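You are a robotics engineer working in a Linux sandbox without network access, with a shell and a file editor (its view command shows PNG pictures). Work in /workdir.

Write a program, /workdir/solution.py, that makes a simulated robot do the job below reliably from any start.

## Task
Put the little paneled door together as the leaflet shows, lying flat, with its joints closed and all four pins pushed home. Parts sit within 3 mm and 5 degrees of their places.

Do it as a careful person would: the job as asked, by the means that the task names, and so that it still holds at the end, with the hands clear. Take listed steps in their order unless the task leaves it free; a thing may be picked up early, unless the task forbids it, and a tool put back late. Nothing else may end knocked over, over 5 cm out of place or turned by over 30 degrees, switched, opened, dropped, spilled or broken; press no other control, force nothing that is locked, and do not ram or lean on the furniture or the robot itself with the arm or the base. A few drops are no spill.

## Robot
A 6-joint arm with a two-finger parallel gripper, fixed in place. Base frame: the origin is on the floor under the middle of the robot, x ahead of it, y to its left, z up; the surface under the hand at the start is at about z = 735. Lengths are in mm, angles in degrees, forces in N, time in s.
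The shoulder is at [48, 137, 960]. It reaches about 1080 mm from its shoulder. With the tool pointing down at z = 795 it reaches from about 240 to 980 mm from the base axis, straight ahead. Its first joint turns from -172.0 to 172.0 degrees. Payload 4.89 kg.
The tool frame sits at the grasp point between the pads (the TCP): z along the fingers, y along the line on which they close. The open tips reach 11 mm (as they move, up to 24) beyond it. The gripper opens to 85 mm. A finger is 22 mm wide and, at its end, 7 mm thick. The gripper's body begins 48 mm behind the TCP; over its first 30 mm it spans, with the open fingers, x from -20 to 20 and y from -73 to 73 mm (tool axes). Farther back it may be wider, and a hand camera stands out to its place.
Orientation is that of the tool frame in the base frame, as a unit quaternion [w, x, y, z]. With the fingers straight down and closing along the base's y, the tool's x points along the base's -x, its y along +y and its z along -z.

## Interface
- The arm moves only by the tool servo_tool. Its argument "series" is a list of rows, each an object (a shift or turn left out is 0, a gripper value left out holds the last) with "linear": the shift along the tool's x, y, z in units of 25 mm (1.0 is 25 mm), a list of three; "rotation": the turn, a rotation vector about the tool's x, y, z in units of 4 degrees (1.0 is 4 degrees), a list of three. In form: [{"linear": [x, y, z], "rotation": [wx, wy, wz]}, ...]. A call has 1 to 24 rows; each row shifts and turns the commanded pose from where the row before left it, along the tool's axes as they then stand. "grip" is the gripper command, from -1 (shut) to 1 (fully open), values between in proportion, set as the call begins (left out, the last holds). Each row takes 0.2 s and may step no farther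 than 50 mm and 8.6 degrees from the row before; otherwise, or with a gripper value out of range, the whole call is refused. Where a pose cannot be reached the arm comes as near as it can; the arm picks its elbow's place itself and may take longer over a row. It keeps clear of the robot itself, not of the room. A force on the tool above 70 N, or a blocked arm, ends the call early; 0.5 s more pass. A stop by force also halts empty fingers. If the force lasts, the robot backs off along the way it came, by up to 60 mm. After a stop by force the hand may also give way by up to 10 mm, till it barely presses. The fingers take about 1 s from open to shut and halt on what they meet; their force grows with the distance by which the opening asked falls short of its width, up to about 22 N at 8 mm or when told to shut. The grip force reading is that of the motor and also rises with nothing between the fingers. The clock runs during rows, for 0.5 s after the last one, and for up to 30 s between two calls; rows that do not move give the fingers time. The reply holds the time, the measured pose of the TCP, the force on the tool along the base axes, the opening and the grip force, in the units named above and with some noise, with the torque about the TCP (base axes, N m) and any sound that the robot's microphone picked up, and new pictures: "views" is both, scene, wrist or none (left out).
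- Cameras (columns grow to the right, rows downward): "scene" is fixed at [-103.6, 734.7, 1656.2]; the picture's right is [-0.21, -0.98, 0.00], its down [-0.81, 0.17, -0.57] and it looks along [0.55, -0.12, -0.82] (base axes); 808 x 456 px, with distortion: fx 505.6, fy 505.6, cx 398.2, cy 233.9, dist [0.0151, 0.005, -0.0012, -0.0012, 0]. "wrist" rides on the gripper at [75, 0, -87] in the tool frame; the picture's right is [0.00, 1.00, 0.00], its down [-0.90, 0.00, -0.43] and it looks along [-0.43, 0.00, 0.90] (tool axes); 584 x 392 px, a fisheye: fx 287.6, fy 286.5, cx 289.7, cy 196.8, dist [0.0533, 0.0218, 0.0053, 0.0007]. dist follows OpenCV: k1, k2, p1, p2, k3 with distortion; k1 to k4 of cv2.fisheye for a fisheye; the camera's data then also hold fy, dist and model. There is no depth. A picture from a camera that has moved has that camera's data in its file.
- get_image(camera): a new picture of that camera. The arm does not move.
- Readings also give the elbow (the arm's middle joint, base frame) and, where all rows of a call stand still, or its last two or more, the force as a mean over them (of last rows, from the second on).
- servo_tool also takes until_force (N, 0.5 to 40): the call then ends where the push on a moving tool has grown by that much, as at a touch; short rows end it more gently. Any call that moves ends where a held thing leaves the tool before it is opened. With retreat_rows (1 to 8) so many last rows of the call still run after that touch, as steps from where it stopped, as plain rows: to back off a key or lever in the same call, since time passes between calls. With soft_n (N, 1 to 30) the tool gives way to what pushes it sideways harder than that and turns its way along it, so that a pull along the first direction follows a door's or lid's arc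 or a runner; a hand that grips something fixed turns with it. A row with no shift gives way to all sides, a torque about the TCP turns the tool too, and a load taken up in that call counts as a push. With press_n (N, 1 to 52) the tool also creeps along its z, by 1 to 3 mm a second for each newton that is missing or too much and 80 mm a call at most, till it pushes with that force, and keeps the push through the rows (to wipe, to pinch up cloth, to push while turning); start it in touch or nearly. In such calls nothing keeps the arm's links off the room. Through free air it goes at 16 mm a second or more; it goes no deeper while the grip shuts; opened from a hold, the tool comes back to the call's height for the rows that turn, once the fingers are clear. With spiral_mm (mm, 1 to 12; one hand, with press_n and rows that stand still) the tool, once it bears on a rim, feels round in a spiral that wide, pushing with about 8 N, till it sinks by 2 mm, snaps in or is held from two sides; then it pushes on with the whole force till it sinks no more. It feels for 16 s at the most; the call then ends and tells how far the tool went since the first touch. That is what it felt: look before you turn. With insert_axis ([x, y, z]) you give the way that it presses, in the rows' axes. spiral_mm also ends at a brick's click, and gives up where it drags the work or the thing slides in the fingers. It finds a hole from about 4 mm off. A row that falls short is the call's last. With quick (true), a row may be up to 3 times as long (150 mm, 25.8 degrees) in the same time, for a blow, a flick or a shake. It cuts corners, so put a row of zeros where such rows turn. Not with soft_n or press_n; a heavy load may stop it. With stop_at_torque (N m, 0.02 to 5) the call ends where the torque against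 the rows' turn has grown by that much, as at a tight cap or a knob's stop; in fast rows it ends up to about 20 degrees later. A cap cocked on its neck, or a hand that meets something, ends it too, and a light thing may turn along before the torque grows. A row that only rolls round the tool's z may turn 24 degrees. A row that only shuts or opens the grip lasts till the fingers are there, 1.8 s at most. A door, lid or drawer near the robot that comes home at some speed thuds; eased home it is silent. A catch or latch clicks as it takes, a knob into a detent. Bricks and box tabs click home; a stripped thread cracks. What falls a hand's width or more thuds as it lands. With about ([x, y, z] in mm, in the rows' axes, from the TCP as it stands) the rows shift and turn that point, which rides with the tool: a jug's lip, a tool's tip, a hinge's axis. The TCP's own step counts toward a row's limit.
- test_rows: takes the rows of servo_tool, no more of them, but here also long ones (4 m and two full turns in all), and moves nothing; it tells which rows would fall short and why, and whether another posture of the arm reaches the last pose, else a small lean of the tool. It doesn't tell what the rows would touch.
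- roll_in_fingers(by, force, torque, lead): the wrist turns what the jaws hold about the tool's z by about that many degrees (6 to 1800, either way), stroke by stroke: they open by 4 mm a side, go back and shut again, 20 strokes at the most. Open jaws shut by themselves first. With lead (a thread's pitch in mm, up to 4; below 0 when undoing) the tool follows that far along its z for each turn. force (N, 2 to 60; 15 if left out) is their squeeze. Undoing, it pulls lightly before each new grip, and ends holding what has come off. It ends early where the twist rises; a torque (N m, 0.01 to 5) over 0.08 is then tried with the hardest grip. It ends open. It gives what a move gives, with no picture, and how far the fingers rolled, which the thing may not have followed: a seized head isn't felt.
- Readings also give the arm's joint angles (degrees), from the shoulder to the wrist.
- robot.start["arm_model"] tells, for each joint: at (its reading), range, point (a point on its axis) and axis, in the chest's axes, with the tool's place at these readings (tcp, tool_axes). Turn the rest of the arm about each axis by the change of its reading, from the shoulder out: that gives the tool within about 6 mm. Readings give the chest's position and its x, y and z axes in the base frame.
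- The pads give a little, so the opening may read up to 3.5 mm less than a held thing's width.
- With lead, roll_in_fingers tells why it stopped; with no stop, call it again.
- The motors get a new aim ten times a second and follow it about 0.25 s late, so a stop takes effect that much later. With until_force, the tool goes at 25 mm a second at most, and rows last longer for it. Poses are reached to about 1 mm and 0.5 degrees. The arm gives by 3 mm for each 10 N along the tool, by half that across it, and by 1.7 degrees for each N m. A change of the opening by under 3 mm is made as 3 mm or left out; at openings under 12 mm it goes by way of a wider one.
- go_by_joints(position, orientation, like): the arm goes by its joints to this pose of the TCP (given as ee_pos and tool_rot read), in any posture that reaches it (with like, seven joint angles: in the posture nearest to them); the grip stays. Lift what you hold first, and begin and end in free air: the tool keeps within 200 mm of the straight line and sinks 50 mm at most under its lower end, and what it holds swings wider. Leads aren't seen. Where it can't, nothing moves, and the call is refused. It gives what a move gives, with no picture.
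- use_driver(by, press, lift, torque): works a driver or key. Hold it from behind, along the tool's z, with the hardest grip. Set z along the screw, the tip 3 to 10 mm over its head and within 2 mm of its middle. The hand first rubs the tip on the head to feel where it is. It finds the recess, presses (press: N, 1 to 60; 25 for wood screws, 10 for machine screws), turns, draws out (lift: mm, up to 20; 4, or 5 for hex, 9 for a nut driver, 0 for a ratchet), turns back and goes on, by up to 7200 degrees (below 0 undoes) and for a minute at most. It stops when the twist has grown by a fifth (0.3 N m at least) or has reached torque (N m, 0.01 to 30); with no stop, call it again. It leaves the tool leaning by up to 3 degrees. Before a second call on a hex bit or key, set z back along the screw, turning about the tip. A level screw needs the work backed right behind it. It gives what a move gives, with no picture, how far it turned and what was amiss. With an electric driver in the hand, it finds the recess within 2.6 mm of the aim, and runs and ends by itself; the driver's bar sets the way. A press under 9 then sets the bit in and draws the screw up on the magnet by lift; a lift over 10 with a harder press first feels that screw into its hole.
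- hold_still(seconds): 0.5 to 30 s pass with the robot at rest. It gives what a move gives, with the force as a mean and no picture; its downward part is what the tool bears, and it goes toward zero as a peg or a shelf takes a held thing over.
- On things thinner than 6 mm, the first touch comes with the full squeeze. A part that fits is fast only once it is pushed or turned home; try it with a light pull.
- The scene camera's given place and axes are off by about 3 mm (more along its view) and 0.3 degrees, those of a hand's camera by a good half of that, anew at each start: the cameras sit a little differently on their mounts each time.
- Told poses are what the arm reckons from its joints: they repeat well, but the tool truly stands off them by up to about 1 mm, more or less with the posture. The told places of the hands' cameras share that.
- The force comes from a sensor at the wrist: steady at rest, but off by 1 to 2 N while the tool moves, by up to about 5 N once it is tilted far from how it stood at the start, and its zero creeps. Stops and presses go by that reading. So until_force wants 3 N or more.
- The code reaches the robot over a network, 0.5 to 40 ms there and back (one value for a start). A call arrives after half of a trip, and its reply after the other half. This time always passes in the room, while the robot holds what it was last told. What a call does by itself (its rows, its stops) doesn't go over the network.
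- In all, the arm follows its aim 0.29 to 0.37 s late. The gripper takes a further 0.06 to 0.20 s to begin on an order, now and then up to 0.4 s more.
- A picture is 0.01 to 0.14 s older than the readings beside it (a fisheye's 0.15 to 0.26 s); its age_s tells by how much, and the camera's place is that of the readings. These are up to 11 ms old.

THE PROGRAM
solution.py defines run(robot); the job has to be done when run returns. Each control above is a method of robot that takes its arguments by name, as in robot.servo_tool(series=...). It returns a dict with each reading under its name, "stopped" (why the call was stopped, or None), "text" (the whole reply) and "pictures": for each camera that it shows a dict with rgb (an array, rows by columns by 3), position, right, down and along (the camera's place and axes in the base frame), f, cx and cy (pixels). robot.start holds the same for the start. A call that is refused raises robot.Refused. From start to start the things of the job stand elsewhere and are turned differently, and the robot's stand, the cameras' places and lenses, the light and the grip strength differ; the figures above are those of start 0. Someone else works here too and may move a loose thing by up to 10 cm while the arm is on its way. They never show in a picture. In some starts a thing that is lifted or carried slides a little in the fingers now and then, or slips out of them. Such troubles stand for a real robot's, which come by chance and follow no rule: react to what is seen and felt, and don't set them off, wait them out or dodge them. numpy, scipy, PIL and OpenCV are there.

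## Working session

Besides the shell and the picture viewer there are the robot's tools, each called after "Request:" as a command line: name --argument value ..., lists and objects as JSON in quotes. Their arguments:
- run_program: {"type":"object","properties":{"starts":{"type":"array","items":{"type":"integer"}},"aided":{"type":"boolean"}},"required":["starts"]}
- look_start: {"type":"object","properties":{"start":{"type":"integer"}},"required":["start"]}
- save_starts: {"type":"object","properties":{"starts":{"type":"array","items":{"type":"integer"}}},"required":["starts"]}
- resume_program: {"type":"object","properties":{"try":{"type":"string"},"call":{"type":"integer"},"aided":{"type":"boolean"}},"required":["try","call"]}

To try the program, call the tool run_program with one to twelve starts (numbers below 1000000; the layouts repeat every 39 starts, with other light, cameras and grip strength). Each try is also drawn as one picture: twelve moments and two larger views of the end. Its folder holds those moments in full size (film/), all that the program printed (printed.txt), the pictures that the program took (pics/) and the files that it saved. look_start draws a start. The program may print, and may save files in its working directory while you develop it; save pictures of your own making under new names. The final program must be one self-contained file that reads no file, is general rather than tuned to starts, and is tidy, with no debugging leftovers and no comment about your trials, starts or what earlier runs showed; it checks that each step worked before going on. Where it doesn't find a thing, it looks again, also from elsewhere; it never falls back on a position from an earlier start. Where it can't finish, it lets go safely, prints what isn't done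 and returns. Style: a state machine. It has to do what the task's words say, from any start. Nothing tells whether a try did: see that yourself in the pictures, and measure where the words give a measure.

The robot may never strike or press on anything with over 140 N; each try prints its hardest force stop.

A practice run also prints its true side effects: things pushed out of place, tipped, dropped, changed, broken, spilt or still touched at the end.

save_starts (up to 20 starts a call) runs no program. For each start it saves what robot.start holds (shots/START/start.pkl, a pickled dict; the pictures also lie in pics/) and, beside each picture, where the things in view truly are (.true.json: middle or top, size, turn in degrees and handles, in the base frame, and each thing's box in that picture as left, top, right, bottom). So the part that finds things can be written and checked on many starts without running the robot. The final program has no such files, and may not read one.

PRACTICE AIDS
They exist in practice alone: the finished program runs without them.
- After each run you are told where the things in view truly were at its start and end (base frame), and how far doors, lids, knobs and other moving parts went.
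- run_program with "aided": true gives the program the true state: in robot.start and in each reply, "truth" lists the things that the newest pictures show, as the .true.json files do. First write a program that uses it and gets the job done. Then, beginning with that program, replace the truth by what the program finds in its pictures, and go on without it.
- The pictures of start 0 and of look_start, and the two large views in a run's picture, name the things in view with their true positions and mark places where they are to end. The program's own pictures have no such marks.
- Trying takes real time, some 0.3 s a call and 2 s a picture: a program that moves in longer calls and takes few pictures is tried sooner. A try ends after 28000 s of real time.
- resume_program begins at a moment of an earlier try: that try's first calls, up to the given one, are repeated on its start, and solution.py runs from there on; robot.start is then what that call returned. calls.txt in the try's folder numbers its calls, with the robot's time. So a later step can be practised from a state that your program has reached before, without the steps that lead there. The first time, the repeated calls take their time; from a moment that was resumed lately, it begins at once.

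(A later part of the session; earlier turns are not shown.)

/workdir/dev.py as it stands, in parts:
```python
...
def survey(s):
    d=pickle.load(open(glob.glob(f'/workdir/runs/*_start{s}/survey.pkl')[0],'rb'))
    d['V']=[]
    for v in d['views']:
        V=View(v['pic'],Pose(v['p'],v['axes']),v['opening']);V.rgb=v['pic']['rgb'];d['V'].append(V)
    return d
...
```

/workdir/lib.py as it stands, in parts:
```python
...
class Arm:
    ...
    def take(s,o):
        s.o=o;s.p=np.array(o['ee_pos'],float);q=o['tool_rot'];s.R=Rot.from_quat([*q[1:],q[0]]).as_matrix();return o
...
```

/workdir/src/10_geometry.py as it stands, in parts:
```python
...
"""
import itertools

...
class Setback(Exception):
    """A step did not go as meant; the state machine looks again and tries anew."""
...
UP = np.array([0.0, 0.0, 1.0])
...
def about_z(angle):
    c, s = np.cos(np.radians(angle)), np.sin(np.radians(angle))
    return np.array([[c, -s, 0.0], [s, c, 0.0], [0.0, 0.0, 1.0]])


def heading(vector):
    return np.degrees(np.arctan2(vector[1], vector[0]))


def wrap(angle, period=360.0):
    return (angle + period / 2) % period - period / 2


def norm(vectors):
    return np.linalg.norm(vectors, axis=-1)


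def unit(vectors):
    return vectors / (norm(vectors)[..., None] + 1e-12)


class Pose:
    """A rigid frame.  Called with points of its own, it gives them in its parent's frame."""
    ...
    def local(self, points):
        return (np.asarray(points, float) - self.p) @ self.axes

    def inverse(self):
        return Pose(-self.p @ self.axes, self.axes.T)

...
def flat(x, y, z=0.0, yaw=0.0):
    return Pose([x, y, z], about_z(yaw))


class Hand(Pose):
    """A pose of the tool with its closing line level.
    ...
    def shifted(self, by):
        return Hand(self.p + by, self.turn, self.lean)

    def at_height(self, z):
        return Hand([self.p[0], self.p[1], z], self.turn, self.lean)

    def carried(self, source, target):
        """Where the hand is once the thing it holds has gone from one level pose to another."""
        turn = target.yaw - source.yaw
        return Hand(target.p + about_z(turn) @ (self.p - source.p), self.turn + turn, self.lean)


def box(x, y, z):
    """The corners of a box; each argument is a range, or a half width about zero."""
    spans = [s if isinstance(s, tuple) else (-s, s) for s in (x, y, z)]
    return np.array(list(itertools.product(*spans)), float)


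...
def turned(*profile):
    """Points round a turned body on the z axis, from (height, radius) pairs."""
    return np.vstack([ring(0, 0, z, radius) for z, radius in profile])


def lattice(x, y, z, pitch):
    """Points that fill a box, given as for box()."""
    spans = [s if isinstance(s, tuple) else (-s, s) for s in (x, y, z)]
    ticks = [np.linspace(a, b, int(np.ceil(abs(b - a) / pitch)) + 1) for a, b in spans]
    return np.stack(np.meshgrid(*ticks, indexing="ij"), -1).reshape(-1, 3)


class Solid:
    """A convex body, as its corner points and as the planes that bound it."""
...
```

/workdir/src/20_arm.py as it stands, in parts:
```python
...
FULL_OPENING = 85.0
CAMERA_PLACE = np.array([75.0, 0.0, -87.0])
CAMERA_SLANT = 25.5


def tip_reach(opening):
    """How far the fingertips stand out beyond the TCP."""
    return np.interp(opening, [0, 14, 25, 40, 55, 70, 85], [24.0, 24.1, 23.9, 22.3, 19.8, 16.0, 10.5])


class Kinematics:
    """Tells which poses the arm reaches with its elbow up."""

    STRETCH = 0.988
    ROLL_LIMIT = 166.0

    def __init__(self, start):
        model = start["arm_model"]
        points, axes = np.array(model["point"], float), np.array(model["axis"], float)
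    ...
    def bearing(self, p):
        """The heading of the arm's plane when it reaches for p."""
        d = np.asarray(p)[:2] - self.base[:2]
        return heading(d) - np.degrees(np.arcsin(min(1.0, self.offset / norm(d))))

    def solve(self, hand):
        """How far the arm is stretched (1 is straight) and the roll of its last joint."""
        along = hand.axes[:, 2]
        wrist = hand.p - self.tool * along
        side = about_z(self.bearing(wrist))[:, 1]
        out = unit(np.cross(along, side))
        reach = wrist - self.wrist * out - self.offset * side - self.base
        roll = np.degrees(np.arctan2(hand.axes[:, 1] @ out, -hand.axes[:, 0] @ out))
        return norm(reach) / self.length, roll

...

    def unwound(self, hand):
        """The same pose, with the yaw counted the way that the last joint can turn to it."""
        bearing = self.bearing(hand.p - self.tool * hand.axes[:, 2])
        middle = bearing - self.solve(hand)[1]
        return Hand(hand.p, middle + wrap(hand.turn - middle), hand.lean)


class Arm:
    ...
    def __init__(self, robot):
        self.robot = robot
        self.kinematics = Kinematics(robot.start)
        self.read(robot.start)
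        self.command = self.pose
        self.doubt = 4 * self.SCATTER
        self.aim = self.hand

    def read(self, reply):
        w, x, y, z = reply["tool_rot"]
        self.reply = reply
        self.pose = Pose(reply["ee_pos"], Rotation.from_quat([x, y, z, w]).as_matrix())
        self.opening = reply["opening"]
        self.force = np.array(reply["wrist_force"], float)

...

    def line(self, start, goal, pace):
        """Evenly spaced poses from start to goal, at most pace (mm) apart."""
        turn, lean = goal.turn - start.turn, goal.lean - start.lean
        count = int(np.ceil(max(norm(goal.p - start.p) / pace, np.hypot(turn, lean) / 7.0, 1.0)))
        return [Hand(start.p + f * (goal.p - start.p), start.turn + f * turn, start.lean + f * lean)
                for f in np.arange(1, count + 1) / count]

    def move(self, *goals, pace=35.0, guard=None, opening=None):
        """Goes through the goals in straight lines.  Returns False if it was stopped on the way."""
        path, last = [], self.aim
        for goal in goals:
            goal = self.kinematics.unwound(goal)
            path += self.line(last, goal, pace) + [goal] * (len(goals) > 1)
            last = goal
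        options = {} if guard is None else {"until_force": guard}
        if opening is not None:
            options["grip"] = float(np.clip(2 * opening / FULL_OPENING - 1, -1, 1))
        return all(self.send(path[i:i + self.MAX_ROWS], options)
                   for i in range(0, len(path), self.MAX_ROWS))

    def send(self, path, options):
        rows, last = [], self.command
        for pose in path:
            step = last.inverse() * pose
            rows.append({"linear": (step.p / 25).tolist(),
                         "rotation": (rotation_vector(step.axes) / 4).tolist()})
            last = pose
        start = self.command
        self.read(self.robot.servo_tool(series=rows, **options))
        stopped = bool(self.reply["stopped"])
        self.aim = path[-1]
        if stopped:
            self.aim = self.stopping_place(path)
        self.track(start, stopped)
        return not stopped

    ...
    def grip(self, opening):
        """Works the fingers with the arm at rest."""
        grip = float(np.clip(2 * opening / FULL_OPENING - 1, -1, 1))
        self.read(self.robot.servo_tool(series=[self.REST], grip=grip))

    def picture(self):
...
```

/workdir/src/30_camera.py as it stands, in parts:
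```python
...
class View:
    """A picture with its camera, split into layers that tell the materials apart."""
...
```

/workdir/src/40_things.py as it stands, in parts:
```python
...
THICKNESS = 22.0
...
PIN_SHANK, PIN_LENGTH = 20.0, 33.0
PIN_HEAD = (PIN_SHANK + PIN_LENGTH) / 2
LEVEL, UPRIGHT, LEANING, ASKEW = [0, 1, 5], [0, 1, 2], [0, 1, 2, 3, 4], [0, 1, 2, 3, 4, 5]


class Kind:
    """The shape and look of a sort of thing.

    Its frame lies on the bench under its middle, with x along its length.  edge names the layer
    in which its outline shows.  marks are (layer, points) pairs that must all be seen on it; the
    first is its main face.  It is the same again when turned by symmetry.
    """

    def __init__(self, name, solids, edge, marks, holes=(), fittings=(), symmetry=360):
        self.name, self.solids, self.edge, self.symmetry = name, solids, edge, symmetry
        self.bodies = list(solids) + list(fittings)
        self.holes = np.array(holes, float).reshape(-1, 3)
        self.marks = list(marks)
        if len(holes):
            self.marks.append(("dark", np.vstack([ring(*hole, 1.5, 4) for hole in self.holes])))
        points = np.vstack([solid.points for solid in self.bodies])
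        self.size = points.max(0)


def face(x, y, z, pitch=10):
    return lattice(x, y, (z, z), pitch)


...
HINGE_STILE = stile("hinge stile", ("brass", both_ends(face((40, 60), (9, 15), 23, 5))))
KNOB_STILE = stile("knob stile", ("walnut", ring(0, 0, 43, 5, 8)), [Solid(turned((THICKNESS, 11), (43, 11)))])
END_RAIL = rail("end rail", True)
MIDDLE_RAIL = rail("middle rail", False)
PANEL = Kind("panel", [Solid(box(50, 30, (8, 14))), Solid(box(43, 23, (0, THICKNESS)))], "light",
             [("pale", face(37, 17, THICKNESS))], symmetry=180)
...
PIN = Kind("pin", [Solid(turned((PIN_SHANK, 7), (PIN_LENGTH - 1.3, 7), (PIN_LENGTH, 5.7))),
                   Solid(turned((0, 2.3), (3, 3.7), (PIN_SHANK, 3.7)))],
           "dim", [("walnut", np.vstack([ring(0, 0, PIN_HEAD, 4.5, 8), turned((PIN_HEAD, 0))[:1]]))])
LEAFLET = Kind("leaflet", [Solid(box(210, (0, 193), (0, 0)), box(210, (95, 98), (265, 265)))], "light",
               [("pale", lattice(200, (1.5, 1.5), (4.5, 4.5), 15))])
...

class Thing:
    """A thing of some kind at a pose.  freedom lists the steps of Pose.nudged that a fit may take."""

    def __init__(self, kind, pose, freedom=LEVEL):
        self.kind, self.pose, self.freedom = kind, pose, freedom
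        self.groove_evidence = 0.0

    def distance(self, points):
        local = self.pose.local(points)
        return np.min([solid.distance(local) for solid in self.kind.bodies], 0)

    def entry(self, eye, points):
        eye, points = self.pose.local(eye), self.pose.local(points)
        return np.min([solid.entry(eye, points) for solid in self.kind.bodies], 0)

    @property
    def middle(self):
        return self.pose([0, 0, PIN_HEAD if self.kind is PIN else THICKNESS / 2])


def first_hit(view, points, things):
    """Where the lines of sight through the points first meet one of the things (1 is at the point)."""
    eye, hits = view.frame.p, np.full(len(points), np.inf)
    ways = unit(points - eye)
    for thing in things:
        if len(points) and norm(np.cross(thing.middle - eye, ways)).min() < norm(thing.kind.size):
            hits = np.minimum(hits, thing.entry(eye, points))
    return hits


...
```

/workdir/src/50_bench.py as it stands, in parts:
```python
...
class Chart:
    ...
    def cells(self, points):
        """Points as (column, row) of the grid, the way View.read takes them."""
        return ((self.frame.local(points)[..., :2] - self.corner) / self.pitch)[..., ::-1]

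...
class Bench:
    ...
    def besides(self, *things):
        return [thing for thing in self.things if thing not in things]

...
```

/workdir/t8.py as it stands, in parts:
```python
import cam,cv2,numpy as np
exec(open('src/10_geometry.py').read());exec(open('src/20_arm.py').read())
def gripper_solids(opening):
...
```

View /workdir/v/a.png

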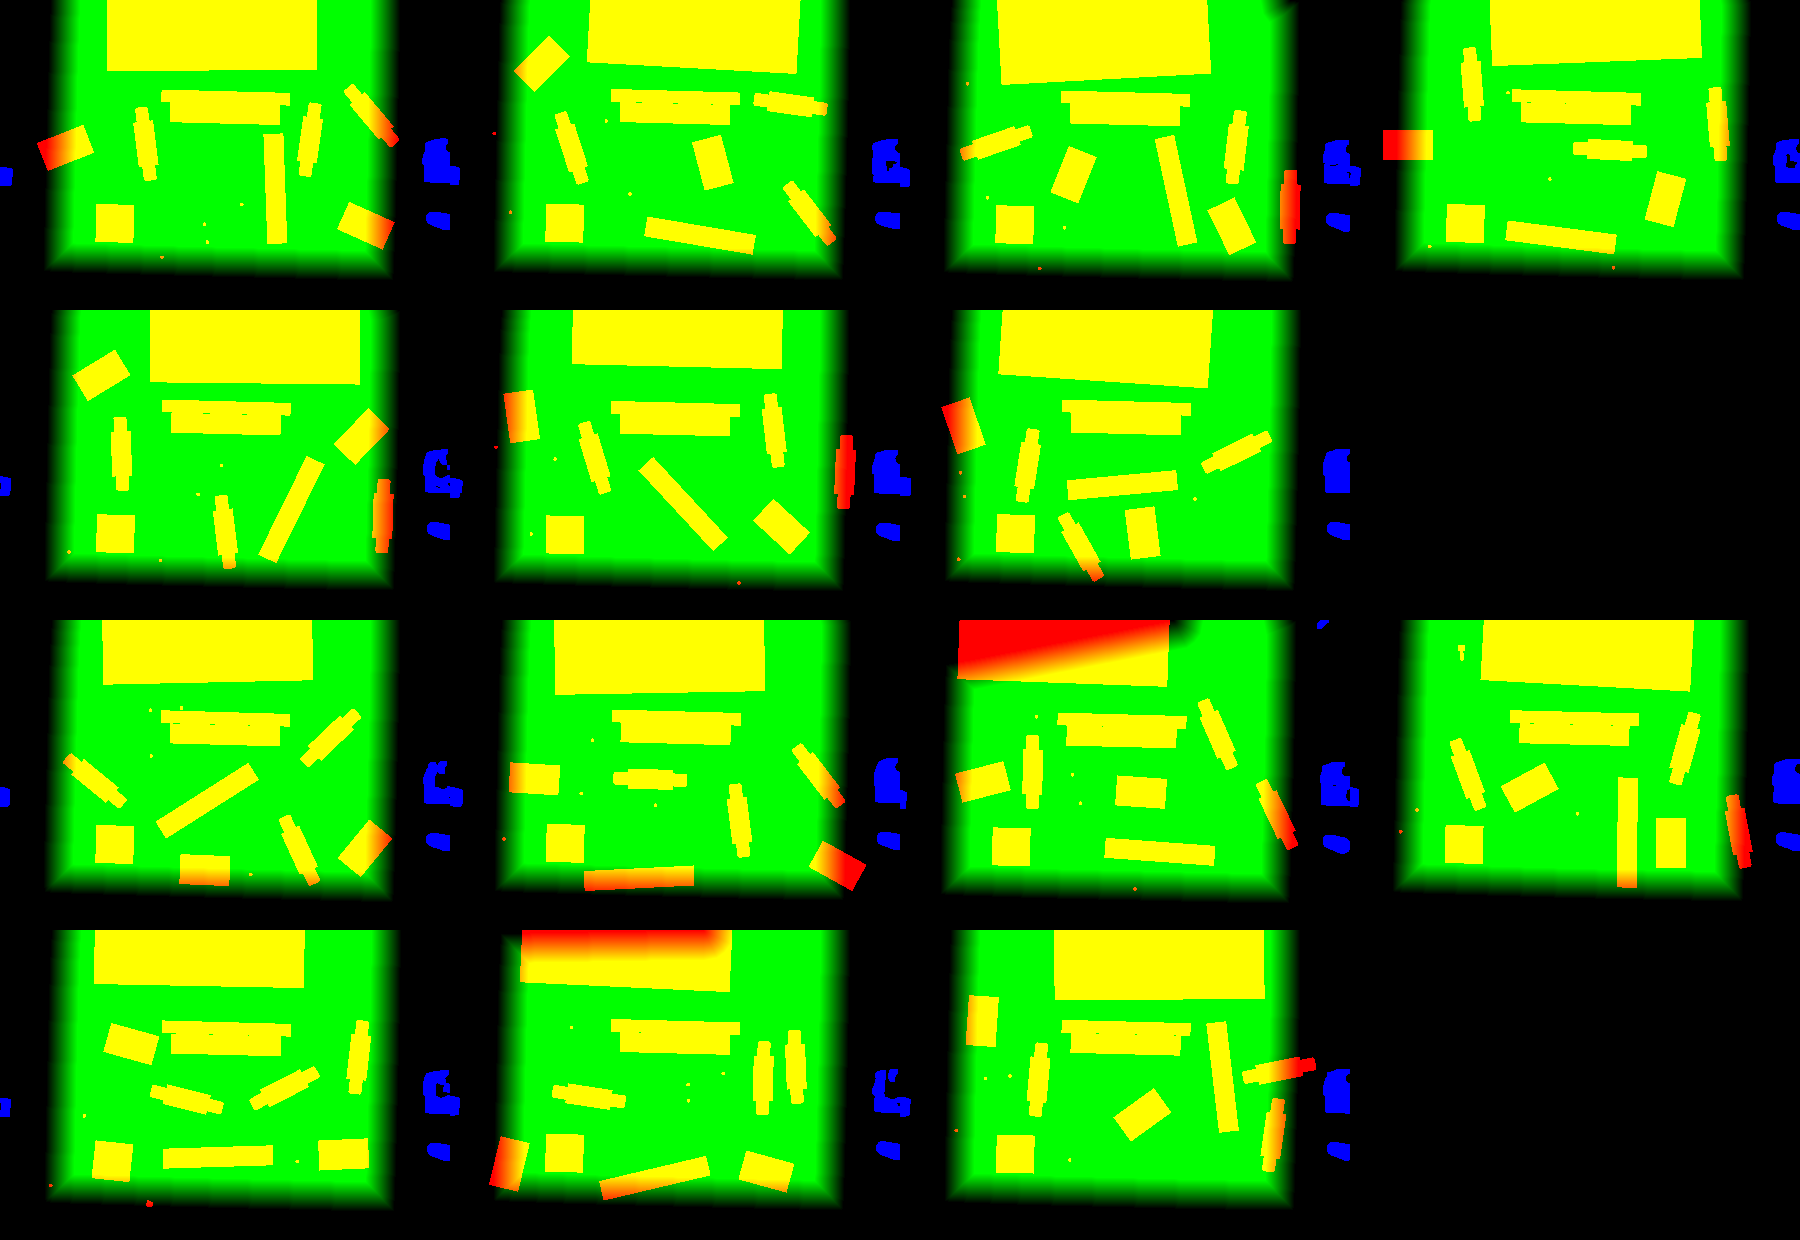

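```bash
cd /workdir
python3 - <<'E'
s=open('src/40_things.py').read()
s=s.replace('''        points = np.vstack([solid.points for solid in self.bodies])
        self.size = points.max(0)
''','''        corners = np.vstack([solid.points for solid in self.bodies])
        self.size = corners.max(0)
        inner = lattice(*self.size[:2], (0, self.size[2]), self.size[0] / 12 + 3)
        self.bulk = np.vstack([corners, inner[Thing(self, flat(0, 0)).distance(inner) < 0.1]])
''')
a=s.index("class Thing:");b=s.index("def first_hit")
thing=s[a:b];s=s[:a]+s[b:]
thing=thing.replace('''    """A thing of some kind at a pose.  freedom lists the steps of Pose.nudged that a fit may take."""''','''    """A thing of some kind at a pose.

    freedom lists the steps of Pose.nudged that a fit may take.  slot is its place in the door,
    once it has been seen to sit there.
    """''').replace("        self.groove_evidence = 0.0\n","        self.groove_evidence = 0.0\n        self.slot = None\n").replace('''    @property
    def middle(self):''','''    @property
    def bulk(self):
        return self.pose(self.kind.bulk)

    @property
    def middle(self):''')
s=s.replace("class Kind:",thing+"class Kind:")
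s=s.replace("LEVEL, UPRIGHT, LEANING, ASKEW = [0, 1, 5], [0, 1, 2], [0, 1, 2, 3, 4], [0, 1, 2, 3, 4, 5]","LEVEL, STANDING, UPRIGHT, LEANING, PINCHED = [0, 1, 5], [0, 1], [0, 1, 2], [0, 1, 2, 3, 4], [0, 1, 2, 4]")
open('src/40_things.py','w').write(s)

s=open('src/20_arm.py').read()
a=s.index("    def solve(self");b=s.index("    def unwound")
s=s[:a]+'''    def wrist_points(self, hand):
        """The wrist's two joints and the forearm's end, from the tool inwards."""
        along = hand.axes[:, 2]
        outer = hand.p - self.tool * along
        side = about_z(self.bearing(outer))[:, 1]
        inner = outer - self.wrist * unit(np.cross(along, side))
        return np.array([outer, inner, inner - self.offset * side])

    def solve(self, hand):
        """How far the arm is stretched (1 is straight) and the roll of its last joint."""
        outer, inner, forearm = self.wrist_points(hand)
        x, y, _ = (outer - inner) @ hand.axes
        return norm(forearm - self.base) / self.length, np.degrees(np.arctan2(y, -x))

    def reaches(self, hand):
        stretch, roll = self.solve(hand)
        return 0.2 < stretch < self.STRETCH and abs(roll) < self.ROLL_LIMIT

'''+s[b:]
s=s.replace('''        self.kinematics = Kinematics(robot.start)
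''','''        self.kinematics = Kinematics(robot.start)
        self.pads = Pose([0, 0, 0])
''')
s=s.replace('''        self.pose = Pose(reply["ee_pos"], Rotation.from_quat([x, y, z, w]).as_matrix())
''','''        self.pose = Pose(reply["ee_pos"], Rotation.from_quat([x, y, z, w]).as_matrix()) * self.pads
''')
s=s.replace('''    @property
    def hand(self):''','''    def centre_on_pads(self, offset):
        """From now on poses are those of the true middle between the pads, offset along the tool's y."""
        self.pads = Pose([0, offset, 0])
        self.command = self.command * self.pads
        self.aim = self.aim.shifted(offset * self.aim.axes[:, 1])
        self.read(self.reply)

    @property
    def hand(self):''')
s=s.replace("            step = last.inverse() * pose\n","            step = self.pads * last.inverse() * pose * self.pads.inverse()\n")
a=s.index("    def line(self");b=s.index("    def move(self")
line=s[a:b];s=s[:a]+s[b:]
s=s.replace("class Kinematics:",'''def line(start, goal, pace):
    """Evenly spaced hands from start to goal, at most pace (mm) and 7 degrees apart."""
    turn, lean = goal.turn - start.turn, goal.lean - start.lean
    count = int(np.ceil(max(norm(goal.p - start.p) / pace, np.hypot(turn, lean) / 7.0, 1.0)))
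    return [Hand(start.p + f * (goal.p - start.p), start.turn + f * turn, start.lean + f * lean)
            for f in np.arange(1, count + 1) / count]


class Kinematics:''').replace("self.line(","line(")
s=s.replace('''            options["grip"] = float(np.clip(2 * opening / FULL_OPENING - 1, -1, 1))
''','''            options["grip"] = grip_command(opening)
''')
s=s.replace('''        grip = float(np.clip(2 * opening / FULL_OPENING - 1, -1, 1))
        self.read(self.robot.servo_tool(series=[self.REST], grip=grip))
''','''        self.read(self.robot.servo_tool(series=[self.REST], grip=grip_command(opening)))

    def holds(self, width):
        return width - 4.5 < self.opening < width + 2.5 and self.reply["gripper_force"] > 8
''')
s=s.replace("def line(start",'''def grip_command(opening):
    return float(np.clip(2 * opening / FULL_OPENING - 1, -1, 1))


def line(start''')
s=s.replace("CAMERA_SLANT = 25.5\n","")
open('src/20_arm.py','w').write(s)

s=open('src/10_geometry.py').read()
s=s.replace('''    def at_height(self, z):''','''    def backed(self, distance):
        return self.shifted(-distance * self.axes[:, 2])

    def placing(self, point, target):
        """The same attitude, with a point of the tool's frame at the target."""
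        return self.shifted(target - self(point))

    def at_height(self, z):''')
open('src/10_geometry.py','w').write(s)
E
cat > src/45_door.py <<'E'


# ----------------------------------------------------------------------------------------------
# The door
# ----------------------------------------------------------------------------------------------

class Slot:
    """The place of a flat part in the door; the part slides into it along the door's y.

    It is laid down run_up short of its place, slid in the fingers, and pushed with the fingertips
    over the last push_length.  lane is the half width that the part and the fingers need.
    """

    def __init__(self, kind, x, y, yaw, run_up, push_length, lane, play=1.0):
        self.kind, self.pose = kind, flat(x, y, 0, yaw)
        self.run_up, self.push_length, self.play = run_up, push_length, play
        depth = abs(self.pose.axes @ kind.size)[1]
        self.lane = Solid(box((x - lane, x + lane), (y - run_up - depth - 10, y + depth), (-5, 60)))

    def poses(self, door, short=0.0):
        """The poses that the part may have when it is still short of its place by that much."""
        return [door * flat(0, -short) * self.pose * flat(0, 0, 0, turn) for turn in range(0, 360, self.kind.symmetry)]

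    def error(self, door, thing):
        """How far a part is beside its place, short of it, and turned."""
        beside, ahead, _ = door.local(thing.pose.p) - self.pose.p
        return beside, -ahead, wrap(thing.pose.yaw - door.yaw - self.pose.yaw, self.kind.symmetry)

    def lined_up(self, door, thing):
        beside, short, turn = self.error(door, thing)
        return thing.kind is self.kind and abs(beside) < 8 and -5 < short < self.run_up + 12 and abs(turn) < 6

    def seats(self, door, thing, slack=0.0):
        beside, short, turn = self.error(door, thing)
        skew = abs(np.radians(turn)) * self.kind.size[0] * (self.kind.size[0] > 100)
        return (thing.kind is self.kind and abs(beside) < 2.2 + slack and abs(turn) < 3 + slack
                and -2.5 - slack < short + skew < self.play + slack)


BATTEN_PLACE = flat(0, 32.7)
HINGE_SLOT = Slot(HINGE_STILE, 0, 0, 0, run_up=30, push_length=45, lane=120, play=2.5)
RAIL_SLOTS = [Slot(kind, x, -65, yaw, run_up=40, push_length=0, lane=46)
              for kind, x, yaw in ((MIDDLE_RAIL, 0, 90), (END_RAIL, -90, -90), (END_RAIL, 90, 90))]
PANEL_SLOTS = [Slot(PANEL, x, -65, 90, run_up=132, push_length=76, lane=57, play=1.6) for x in (-45, 45)]
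KNOB_SLOT = Slot(KNOB_STILE, 0, -130, 180, run_up=43, push_length=0, lane=120, play=1.2)
SLOTS = RAIL_SLOTS + PANEL_SLOTS + [KNOB_SLOT]
E
cat > src/60_planner.py <<'E'


# ----------------------------------------------------------------------------------------------
# Planning
# ----------------------------------------------------------------------------------------------

CARRY_HEIGHT = 56.0
HOVER = 90.0
LEANS = (0, 8, -8, 16, -16, 24, -24, 32, -32)
WIDTHS = {END_RAIL: 40, MIDDLE_RAIL: 40, HINGE_STILE: 40, PANEL: 60, KNOB_STILE: 22, PIN: 14}


@functools.lru_cache(maxsize=None)
def hand_spheres(opening, width):
    """Centres and radii of spheres that cover the hand, and the room that it closes through."""
    half, tip = opening / 2, tip_reach(opening)
    finger = np.vstack([lattice(11, (width / 2, half + 7.5), (tip - 38, tip), 5.6),
                        lattice(8, (half + 12.5, half + 12.5), (tip - 42, tip - 3), 5.6)])
    finger = np.vstack([np.c_[finger, np.zeros(len(finger))], [0, half + 15, tip - 52, 15], [0, half + 8, -55, 22]])
    body = [[0, 0, z, 43] for z in (-95, -140, -190)] + [[78, 0, -93, 25], [-48, 0, -95, 30]]
    spheres = np.vstack([finger, finger * [1, -1, 1, 1], body])
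    return spheres[:, :3], spheres[:, 3]


def pinch(point, yaw, lean, width, floor):
    """The hand that has a point between its pads, with their lowest corner at the height floor."""
    sine, cosine, room = np.sin(np.radians(lean)), np.cos(np.radians(lean)), point[2] - floor
    from_side = min(11.0, 0.5 * room / (abs(sine) + 1e-9))
    from_tip = (room - from_side * abs(sine)) / cosine
    return Hand(point, yaw, lean).placing([np.sign(sine) * (11 - from_side), 0, tip_reach(width) - from_tip], point)


def upright_over(held, yaw, target):
    """The hand that stands a pin, held at that pose in the tool's frame, with its tip at the target."""
    x, _, z = held.axes[:, 2]
    return Hand(target, yaw, np.degrees(np.arctan2(-x, -z))).placing(held.p, target)


class Grasp:
    """A way to take a thing.  release is the hand that puts it down, blockers must be moved first."""

    def __init__(self, thing, hand, opening, cost):
        self.thing, self.hand, self.opening, self.cost = thing, hand, opening, cost
        self.width = WIDTHS[thing.kind]
        self.release = self.target = None
        self.blockers = []


class Planner:
    """Chooses grasps, places and routes that the arm reaches without touching anything."""

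    def __init__(self, bench, kinematics):
        self.bench, self.kinematics = bench, kinematics

    def gaps(self, hands, opening, width=None, ignoring=(), load=None):
        """The least gap of the hands, and of the points of a load, to each thing near them.

        The key None stands for the bench and for other people's things.
        """
        centres, radii = hand_spheres(round(opening), round(opening if width is None else width))
        if load is not None:
            centres, radii = np.vstack([centres, load]), np.r_[radii, np.zeros(len(load))]
        points = np.vstack([np.vstack([hand(centres), self.kinematics.wrist_points(hand)]) for hand in hands])
        radii = np.tile(np.r_[radii, 58, 58, 58], len(hands))
        heights = points[:, 2] - radii - BENCH_HEIGHT
        gaps = {None: min(heights[radii > 0].min() - 8, self.bench.clutter_gap(points, radii))}
        for thing in self.bench.besides(*ignoring) + [self.bench.leaflet]:
            near = (heights < thing.pose.p[2] - BENCH_HEIGHT + thing.kind.size[2] + 25) & (
                norm(points - thing.middle) - radii < norm(thing.kind.size) + 25)
            if near.any():
                gaps[thing] = (thing.distance(points[near]) - radii[near]).min() - self.margin(thing)
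        return gaps

    @staticmethod
    def margin(thing):
        return {PIN: 3.0, LEAFLET: 8.0}.get(thing.kind, 1.0)

    def works_at(self, hand):
        """Whether the arm reaches a hand, and the ways to it from above."""
        return all(map(self.kinematics.reaches, (hand, hand.backed(HOVER), hand.shifted(CARRY_HEIGHT * UP))))

    def strain(self, hand):
        stretch, roll = self.kinematics.solve(hand)
        return 0.2 * abs(hand.lean) + 0.02 * abs(roll) + 100 * max(0.0, stretch - 0.96)

    def judge(self, hand, opening, width, ignoring):
        """The cost of working at a hand, and what is in the way there."""
        approach = [hand.backed(back) for back in (0, 14, 35, HOVER)] + [hand.shifted(CARRY_HEIGHT * UP)]
        gaps = self.gaps(approach, opening, width, ignoring)
        cost = self.strain(hand) + sum(np.clip(7 - gap, 0, 7) ** 2 / 6 for gap in gaps.values())
        return cost, [thing for thing, gap in gaps.items() if gap < 0]

    @staticmethod
    def holds(thing):
        """The ways to hold a thing, wherever it is."""
        kind, pose, width = thing.kind, thing.pose, WIDTHS[thing.kind]
        if kind is PIN and pose.tilt > 10:
            yaw, floor = heading(pose.axes[:, 2]), max(BENCH_HEIGHT + 2, thing.middle[2] - 8)
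            ways = [(pose([0, 0, PIN_HEAD + 1]), yaw + turn, lean, floor, 0)
                    for turn in (0, 180) for lean in range(-64, 65, 8)]
        elif kind is PIN:
            ways = [(thing.middle, yaw, lean, pose.p[2] + PIN_SHANK + 1.8 - sink * abs(lean), -5 * sink * abs(lean))
                    for yaw in range(0, 360, 15) for lean in LEANS for sink in {0, 0.2 * (abs(lean) > 10)}]
        elif kind is KNOB_STILE:
            ways = [(pose([0, 0, 36]), pose.yaw + turn, lean, BENCH_HEIGHT + 26, 0)
                    for turn in range(0, 360, 15) for lean in LEANS]
        else:
            ways = [(pose([x, 0, THICKNESS / 2]), pose.yaw + turn, lean, BENCH_HEIGHT + 3, 0.25 * abs(x))
                    for x in (0, 10, -10, 20, -20, 30, -30) for turn in (0, 180) for lean in LEANS]
        return [Grasp(thing, pinch(point, yaw, lean, width, floor), width + spare, cost + (20 - spare) / 2)
                for point, yaw, lean, floor, cost in ways for spare in (20, 10)]

    def grasps(self, thing, fixed=()):
        """The grasps within reach that only loose parts may be in the way of, best first."""
        movable = set(self.bench.loose()) - set(fixed)
        grasps = []
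        for grasp in self.holds(thing):
            if self.works_at(grasp.hand):
                cost, grasp.blockers = self.judge(grasp.hand, grasp.opening, grasp.width, [thing])
                grasp.cost += cost + 60 * len(grasp.blockers)
                if movable.issuperset(grasp.blockers):
                    grasps.append(grasp)
        return sorted(grasps, key=lambda grasp: grasp.cost)

    def transfer(self, thing, targets, fixed=(), lift=0.0):
        """The best grasp that also puts the thing at one of the (cost, pose) targets, or None.

        lift is how far above its target a pin may be let go.
        """
        best, least = None, np.inf
        for grasp in self.grasps(thing, fixed):
            if grasp.cost + min(cost for cost, _ in targets) >= least:
                break
            options = [(grasp.cost + cost + self.strain(release), release, target) for cost, target in targets
                       for release in self.releases(grasp, target) if self.kinematics.reaches(release)]
            for total, release, target in sorted(options, key=lambda option: option[0])[:12]:
                if total >= least or not self.works_at(release):
                    continue
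                cost, in_way = self.judge(release, grasp.opening, grasp.width, [thing] + grasp.blockers)
                total += cost - self.strain(release)
                if not in_way and total < least:
                    best, least = grasp, total
                    grasp.release, grasp.target = release, target
        return best

    @staticmethod
    def releases(grasp, target):
        """The hands that bring a grasped thing to a target; for a pin that is the mouth of a hole."""
        if grasp.thing.kind is not PIN:
            return [grasp.hand.carried(grasp.thing.pose, target)]
        held = grasp.hand.inverse() * grasp.thing.pose
        hands = [upright_over(held, target.yaw + turn, target.p - PIN_SHANK * UP) for turn in range(0, 360, 30)]
        short = max(0.0, target.p[2] + 1.5 - fingertip_height(hands[0], grasp.width))
        return [hand.shifted(short * UP) for hand in hands if short < PIN_SHANK - 8]

    def parking(self, thing):
        """Free spots for a flat part, clear of the door and its lanes, as (cost, pose)."""
        bench, chart = self.bench, self.bench.chart
        free = np.ones(chart.points.shape[:2], np.uint8)
        outlines = [other.pose(solid.points) for other in bench.besides(thing) + [bench.leaflet]
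                    for solid in other.kind.solids]
        for outline in outlines + [bench.home(slot.lane.points) for slot in SLOTS]:
            cv2.fillConvexPoly(free, cv2.convexHull(np.rint(chart.cells(outline)).astype(np.int32)), 0)
        room = np.minimum(cv2.distanceTransform(free, cv2.DIST_L2, 5) * chart.pitch, bench.room)
        spots = chart.points[room > thing.kind.size[1] + 6][::23]
        spots = spots[chart.frame.local(spots)[:, 1] < 0]
        length, width, _ = thing.kind.size
        footprint = face(length, width, 0)
        if thing.kind is not KNOB_STILE:
            footprint = np.vstack([footprint, face(10, width + 16, 0)])
        targets = []
        for yaw in chart.frame.yaw + np.arange(0, 180, 15):
            gap = View.read(room, chart.cells(spots[:, None] + footprint @ about_z(yaw).T)).min(1, initial=40.0)
            cost = (np.clip(30 - gap, 0, None) ** 2 / 15 + 0.01 * norm(spots - thing.pose.p)
                    + 0.5 * np.clip(norm(spots[:, :2] - self.kinematics.base[:2]) - 840, 0, None))
            targets += [(cost[i], Pose(spots[i], about_z(yaw + turn)))
                        for i in np.argsort(cost)[:12:4] if gap[i] > 6 for turn in (0, 180)]
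        return targets

    def shove(self, thing, way, distance, opening, ignoring=()):
        """The hand whose fingertips just touch a flat part in order to push it, and what is in the way."""
        tips = hand_spheres(round(opening), round(opening))
        tips = tips[0][tips[1] == 0]
        best = (np.inf, None, [])
        for turn, lean in itertools.product((0, 180), LEANS):
            hand = pinch(thing.middle, heading(way) + turn, lean, opening, BENCH_HEIGHT + 3)
            backs = np.arange(thing.kind.size[0] + 40, 0, -0.25)
            touching = thing.distance(hand(tips)[None, hand(tips)[:, 2] < BENCH_HEIGHT + 45] - backs[:, None, None] * way)
            hand = hand.shifted(-backs[np.argmax(touching.min(1) < 0)] * way)
            stops = [hand.shifted(along * way) for along in np.linspace(-8, distance, 4)]
            if all(map(self.works_at, stops)):
                costs, in_way = zip(*(self.judge(stop, opening, opening, [thing, *ignoring]) for stop in stops))
                in_way = list(dict.fromkeys(sum(in_way, [])))
                if set(self.bench.loose()).issuperset(in_way):
                    best = min(best, (max(costs) + 60 * len(in_way), hand, in_way), key=lambda option: option[0])
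        return best[1:]

    def route(self, start, goal, opening, carried=None, load=None):
        """Waypoints from one raised hand to another that keep clear of the leaflet."""
        frame = self.bench.chart.frame
        height = max(start.p[2], goal.p[2])

        def drawn_in(hand, sideways):
            x, y, _ = frame.local(hand.p)
            p = frame([np.clip(x, -sideways, sideways), min(y, -150), 0])
            return Hand([p[0], p[1], height], hand.turn, hand.lean)

        def gap(stops):
            stops = [start] + [self.kinematics.unwound(stop) for stop in stops]
            hands = [hand for a, b in zip(stops, stops[1:]) for hand in line(a, b, 25)]
            if not all(map(self.kinematics.reaches, hands[:-1])):
                return -np.inf
            return min(self.gaps(hands, opening, None, [carried], load).values())

        routes = [[goal], [start.at_height(height), goal.at_height(height), goal],
                  [drawn_in(start, 400), goal], [drawn_in(goal, 400), goal],
                  [drawn_in(start, 400), drawn_in(goal, 400), goal],
                  [drawn_in(start, 400), drawn_in(start, 0), drawn_in(goal, 0), drawn_in(goal, 400), goal]]
        ends = min(6.0, *self.gaps([start, goal], opening, None, [carried], load).values())
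        return max(routes, key=lambda stops: min(gap(stops), ends - 0.5))

    def vantage(self, point, merit):
        """The hand for a close picture of a point whose camera has the greatest merit(eye)."""
        hands = [Hand(point, yaw, lean).backed(distance) for yaw in range(0, 360, 20)
                 for lean in (-20, 0, 20, 35) for distance in (125, 170, 240)]
        hands = [hand for hand in hands if self.kinematics.reaches(hand)]
        hands.sort(key=lambda hand: 0.01 * self.strain(hand) - merit(hand(CAMERA_PLACE) - point))
        things = [thing for thing in self.bench.things if thing.distance(point) > 8] + [self.bench.leaflet]
        for hand in hands:
            if (min(self.gaps([hand], FULL_OPENING).values()) > 12
                    and all(thing.entry(hand(CAMERA_PLACE), point[None])[0] > 1 for thing in things)):
                return hand
        raise Setback("there is no place to look from")


def fingertip_height(hand, opening):
    return hand([[x, 0, tip_reach(opening)] for x in (-11, 11)])[:, 2].min()
E
sed -i 's/^import itertools/import functools\nimport itertools/' src/10_geometry.py
```

```text
(no output)
```

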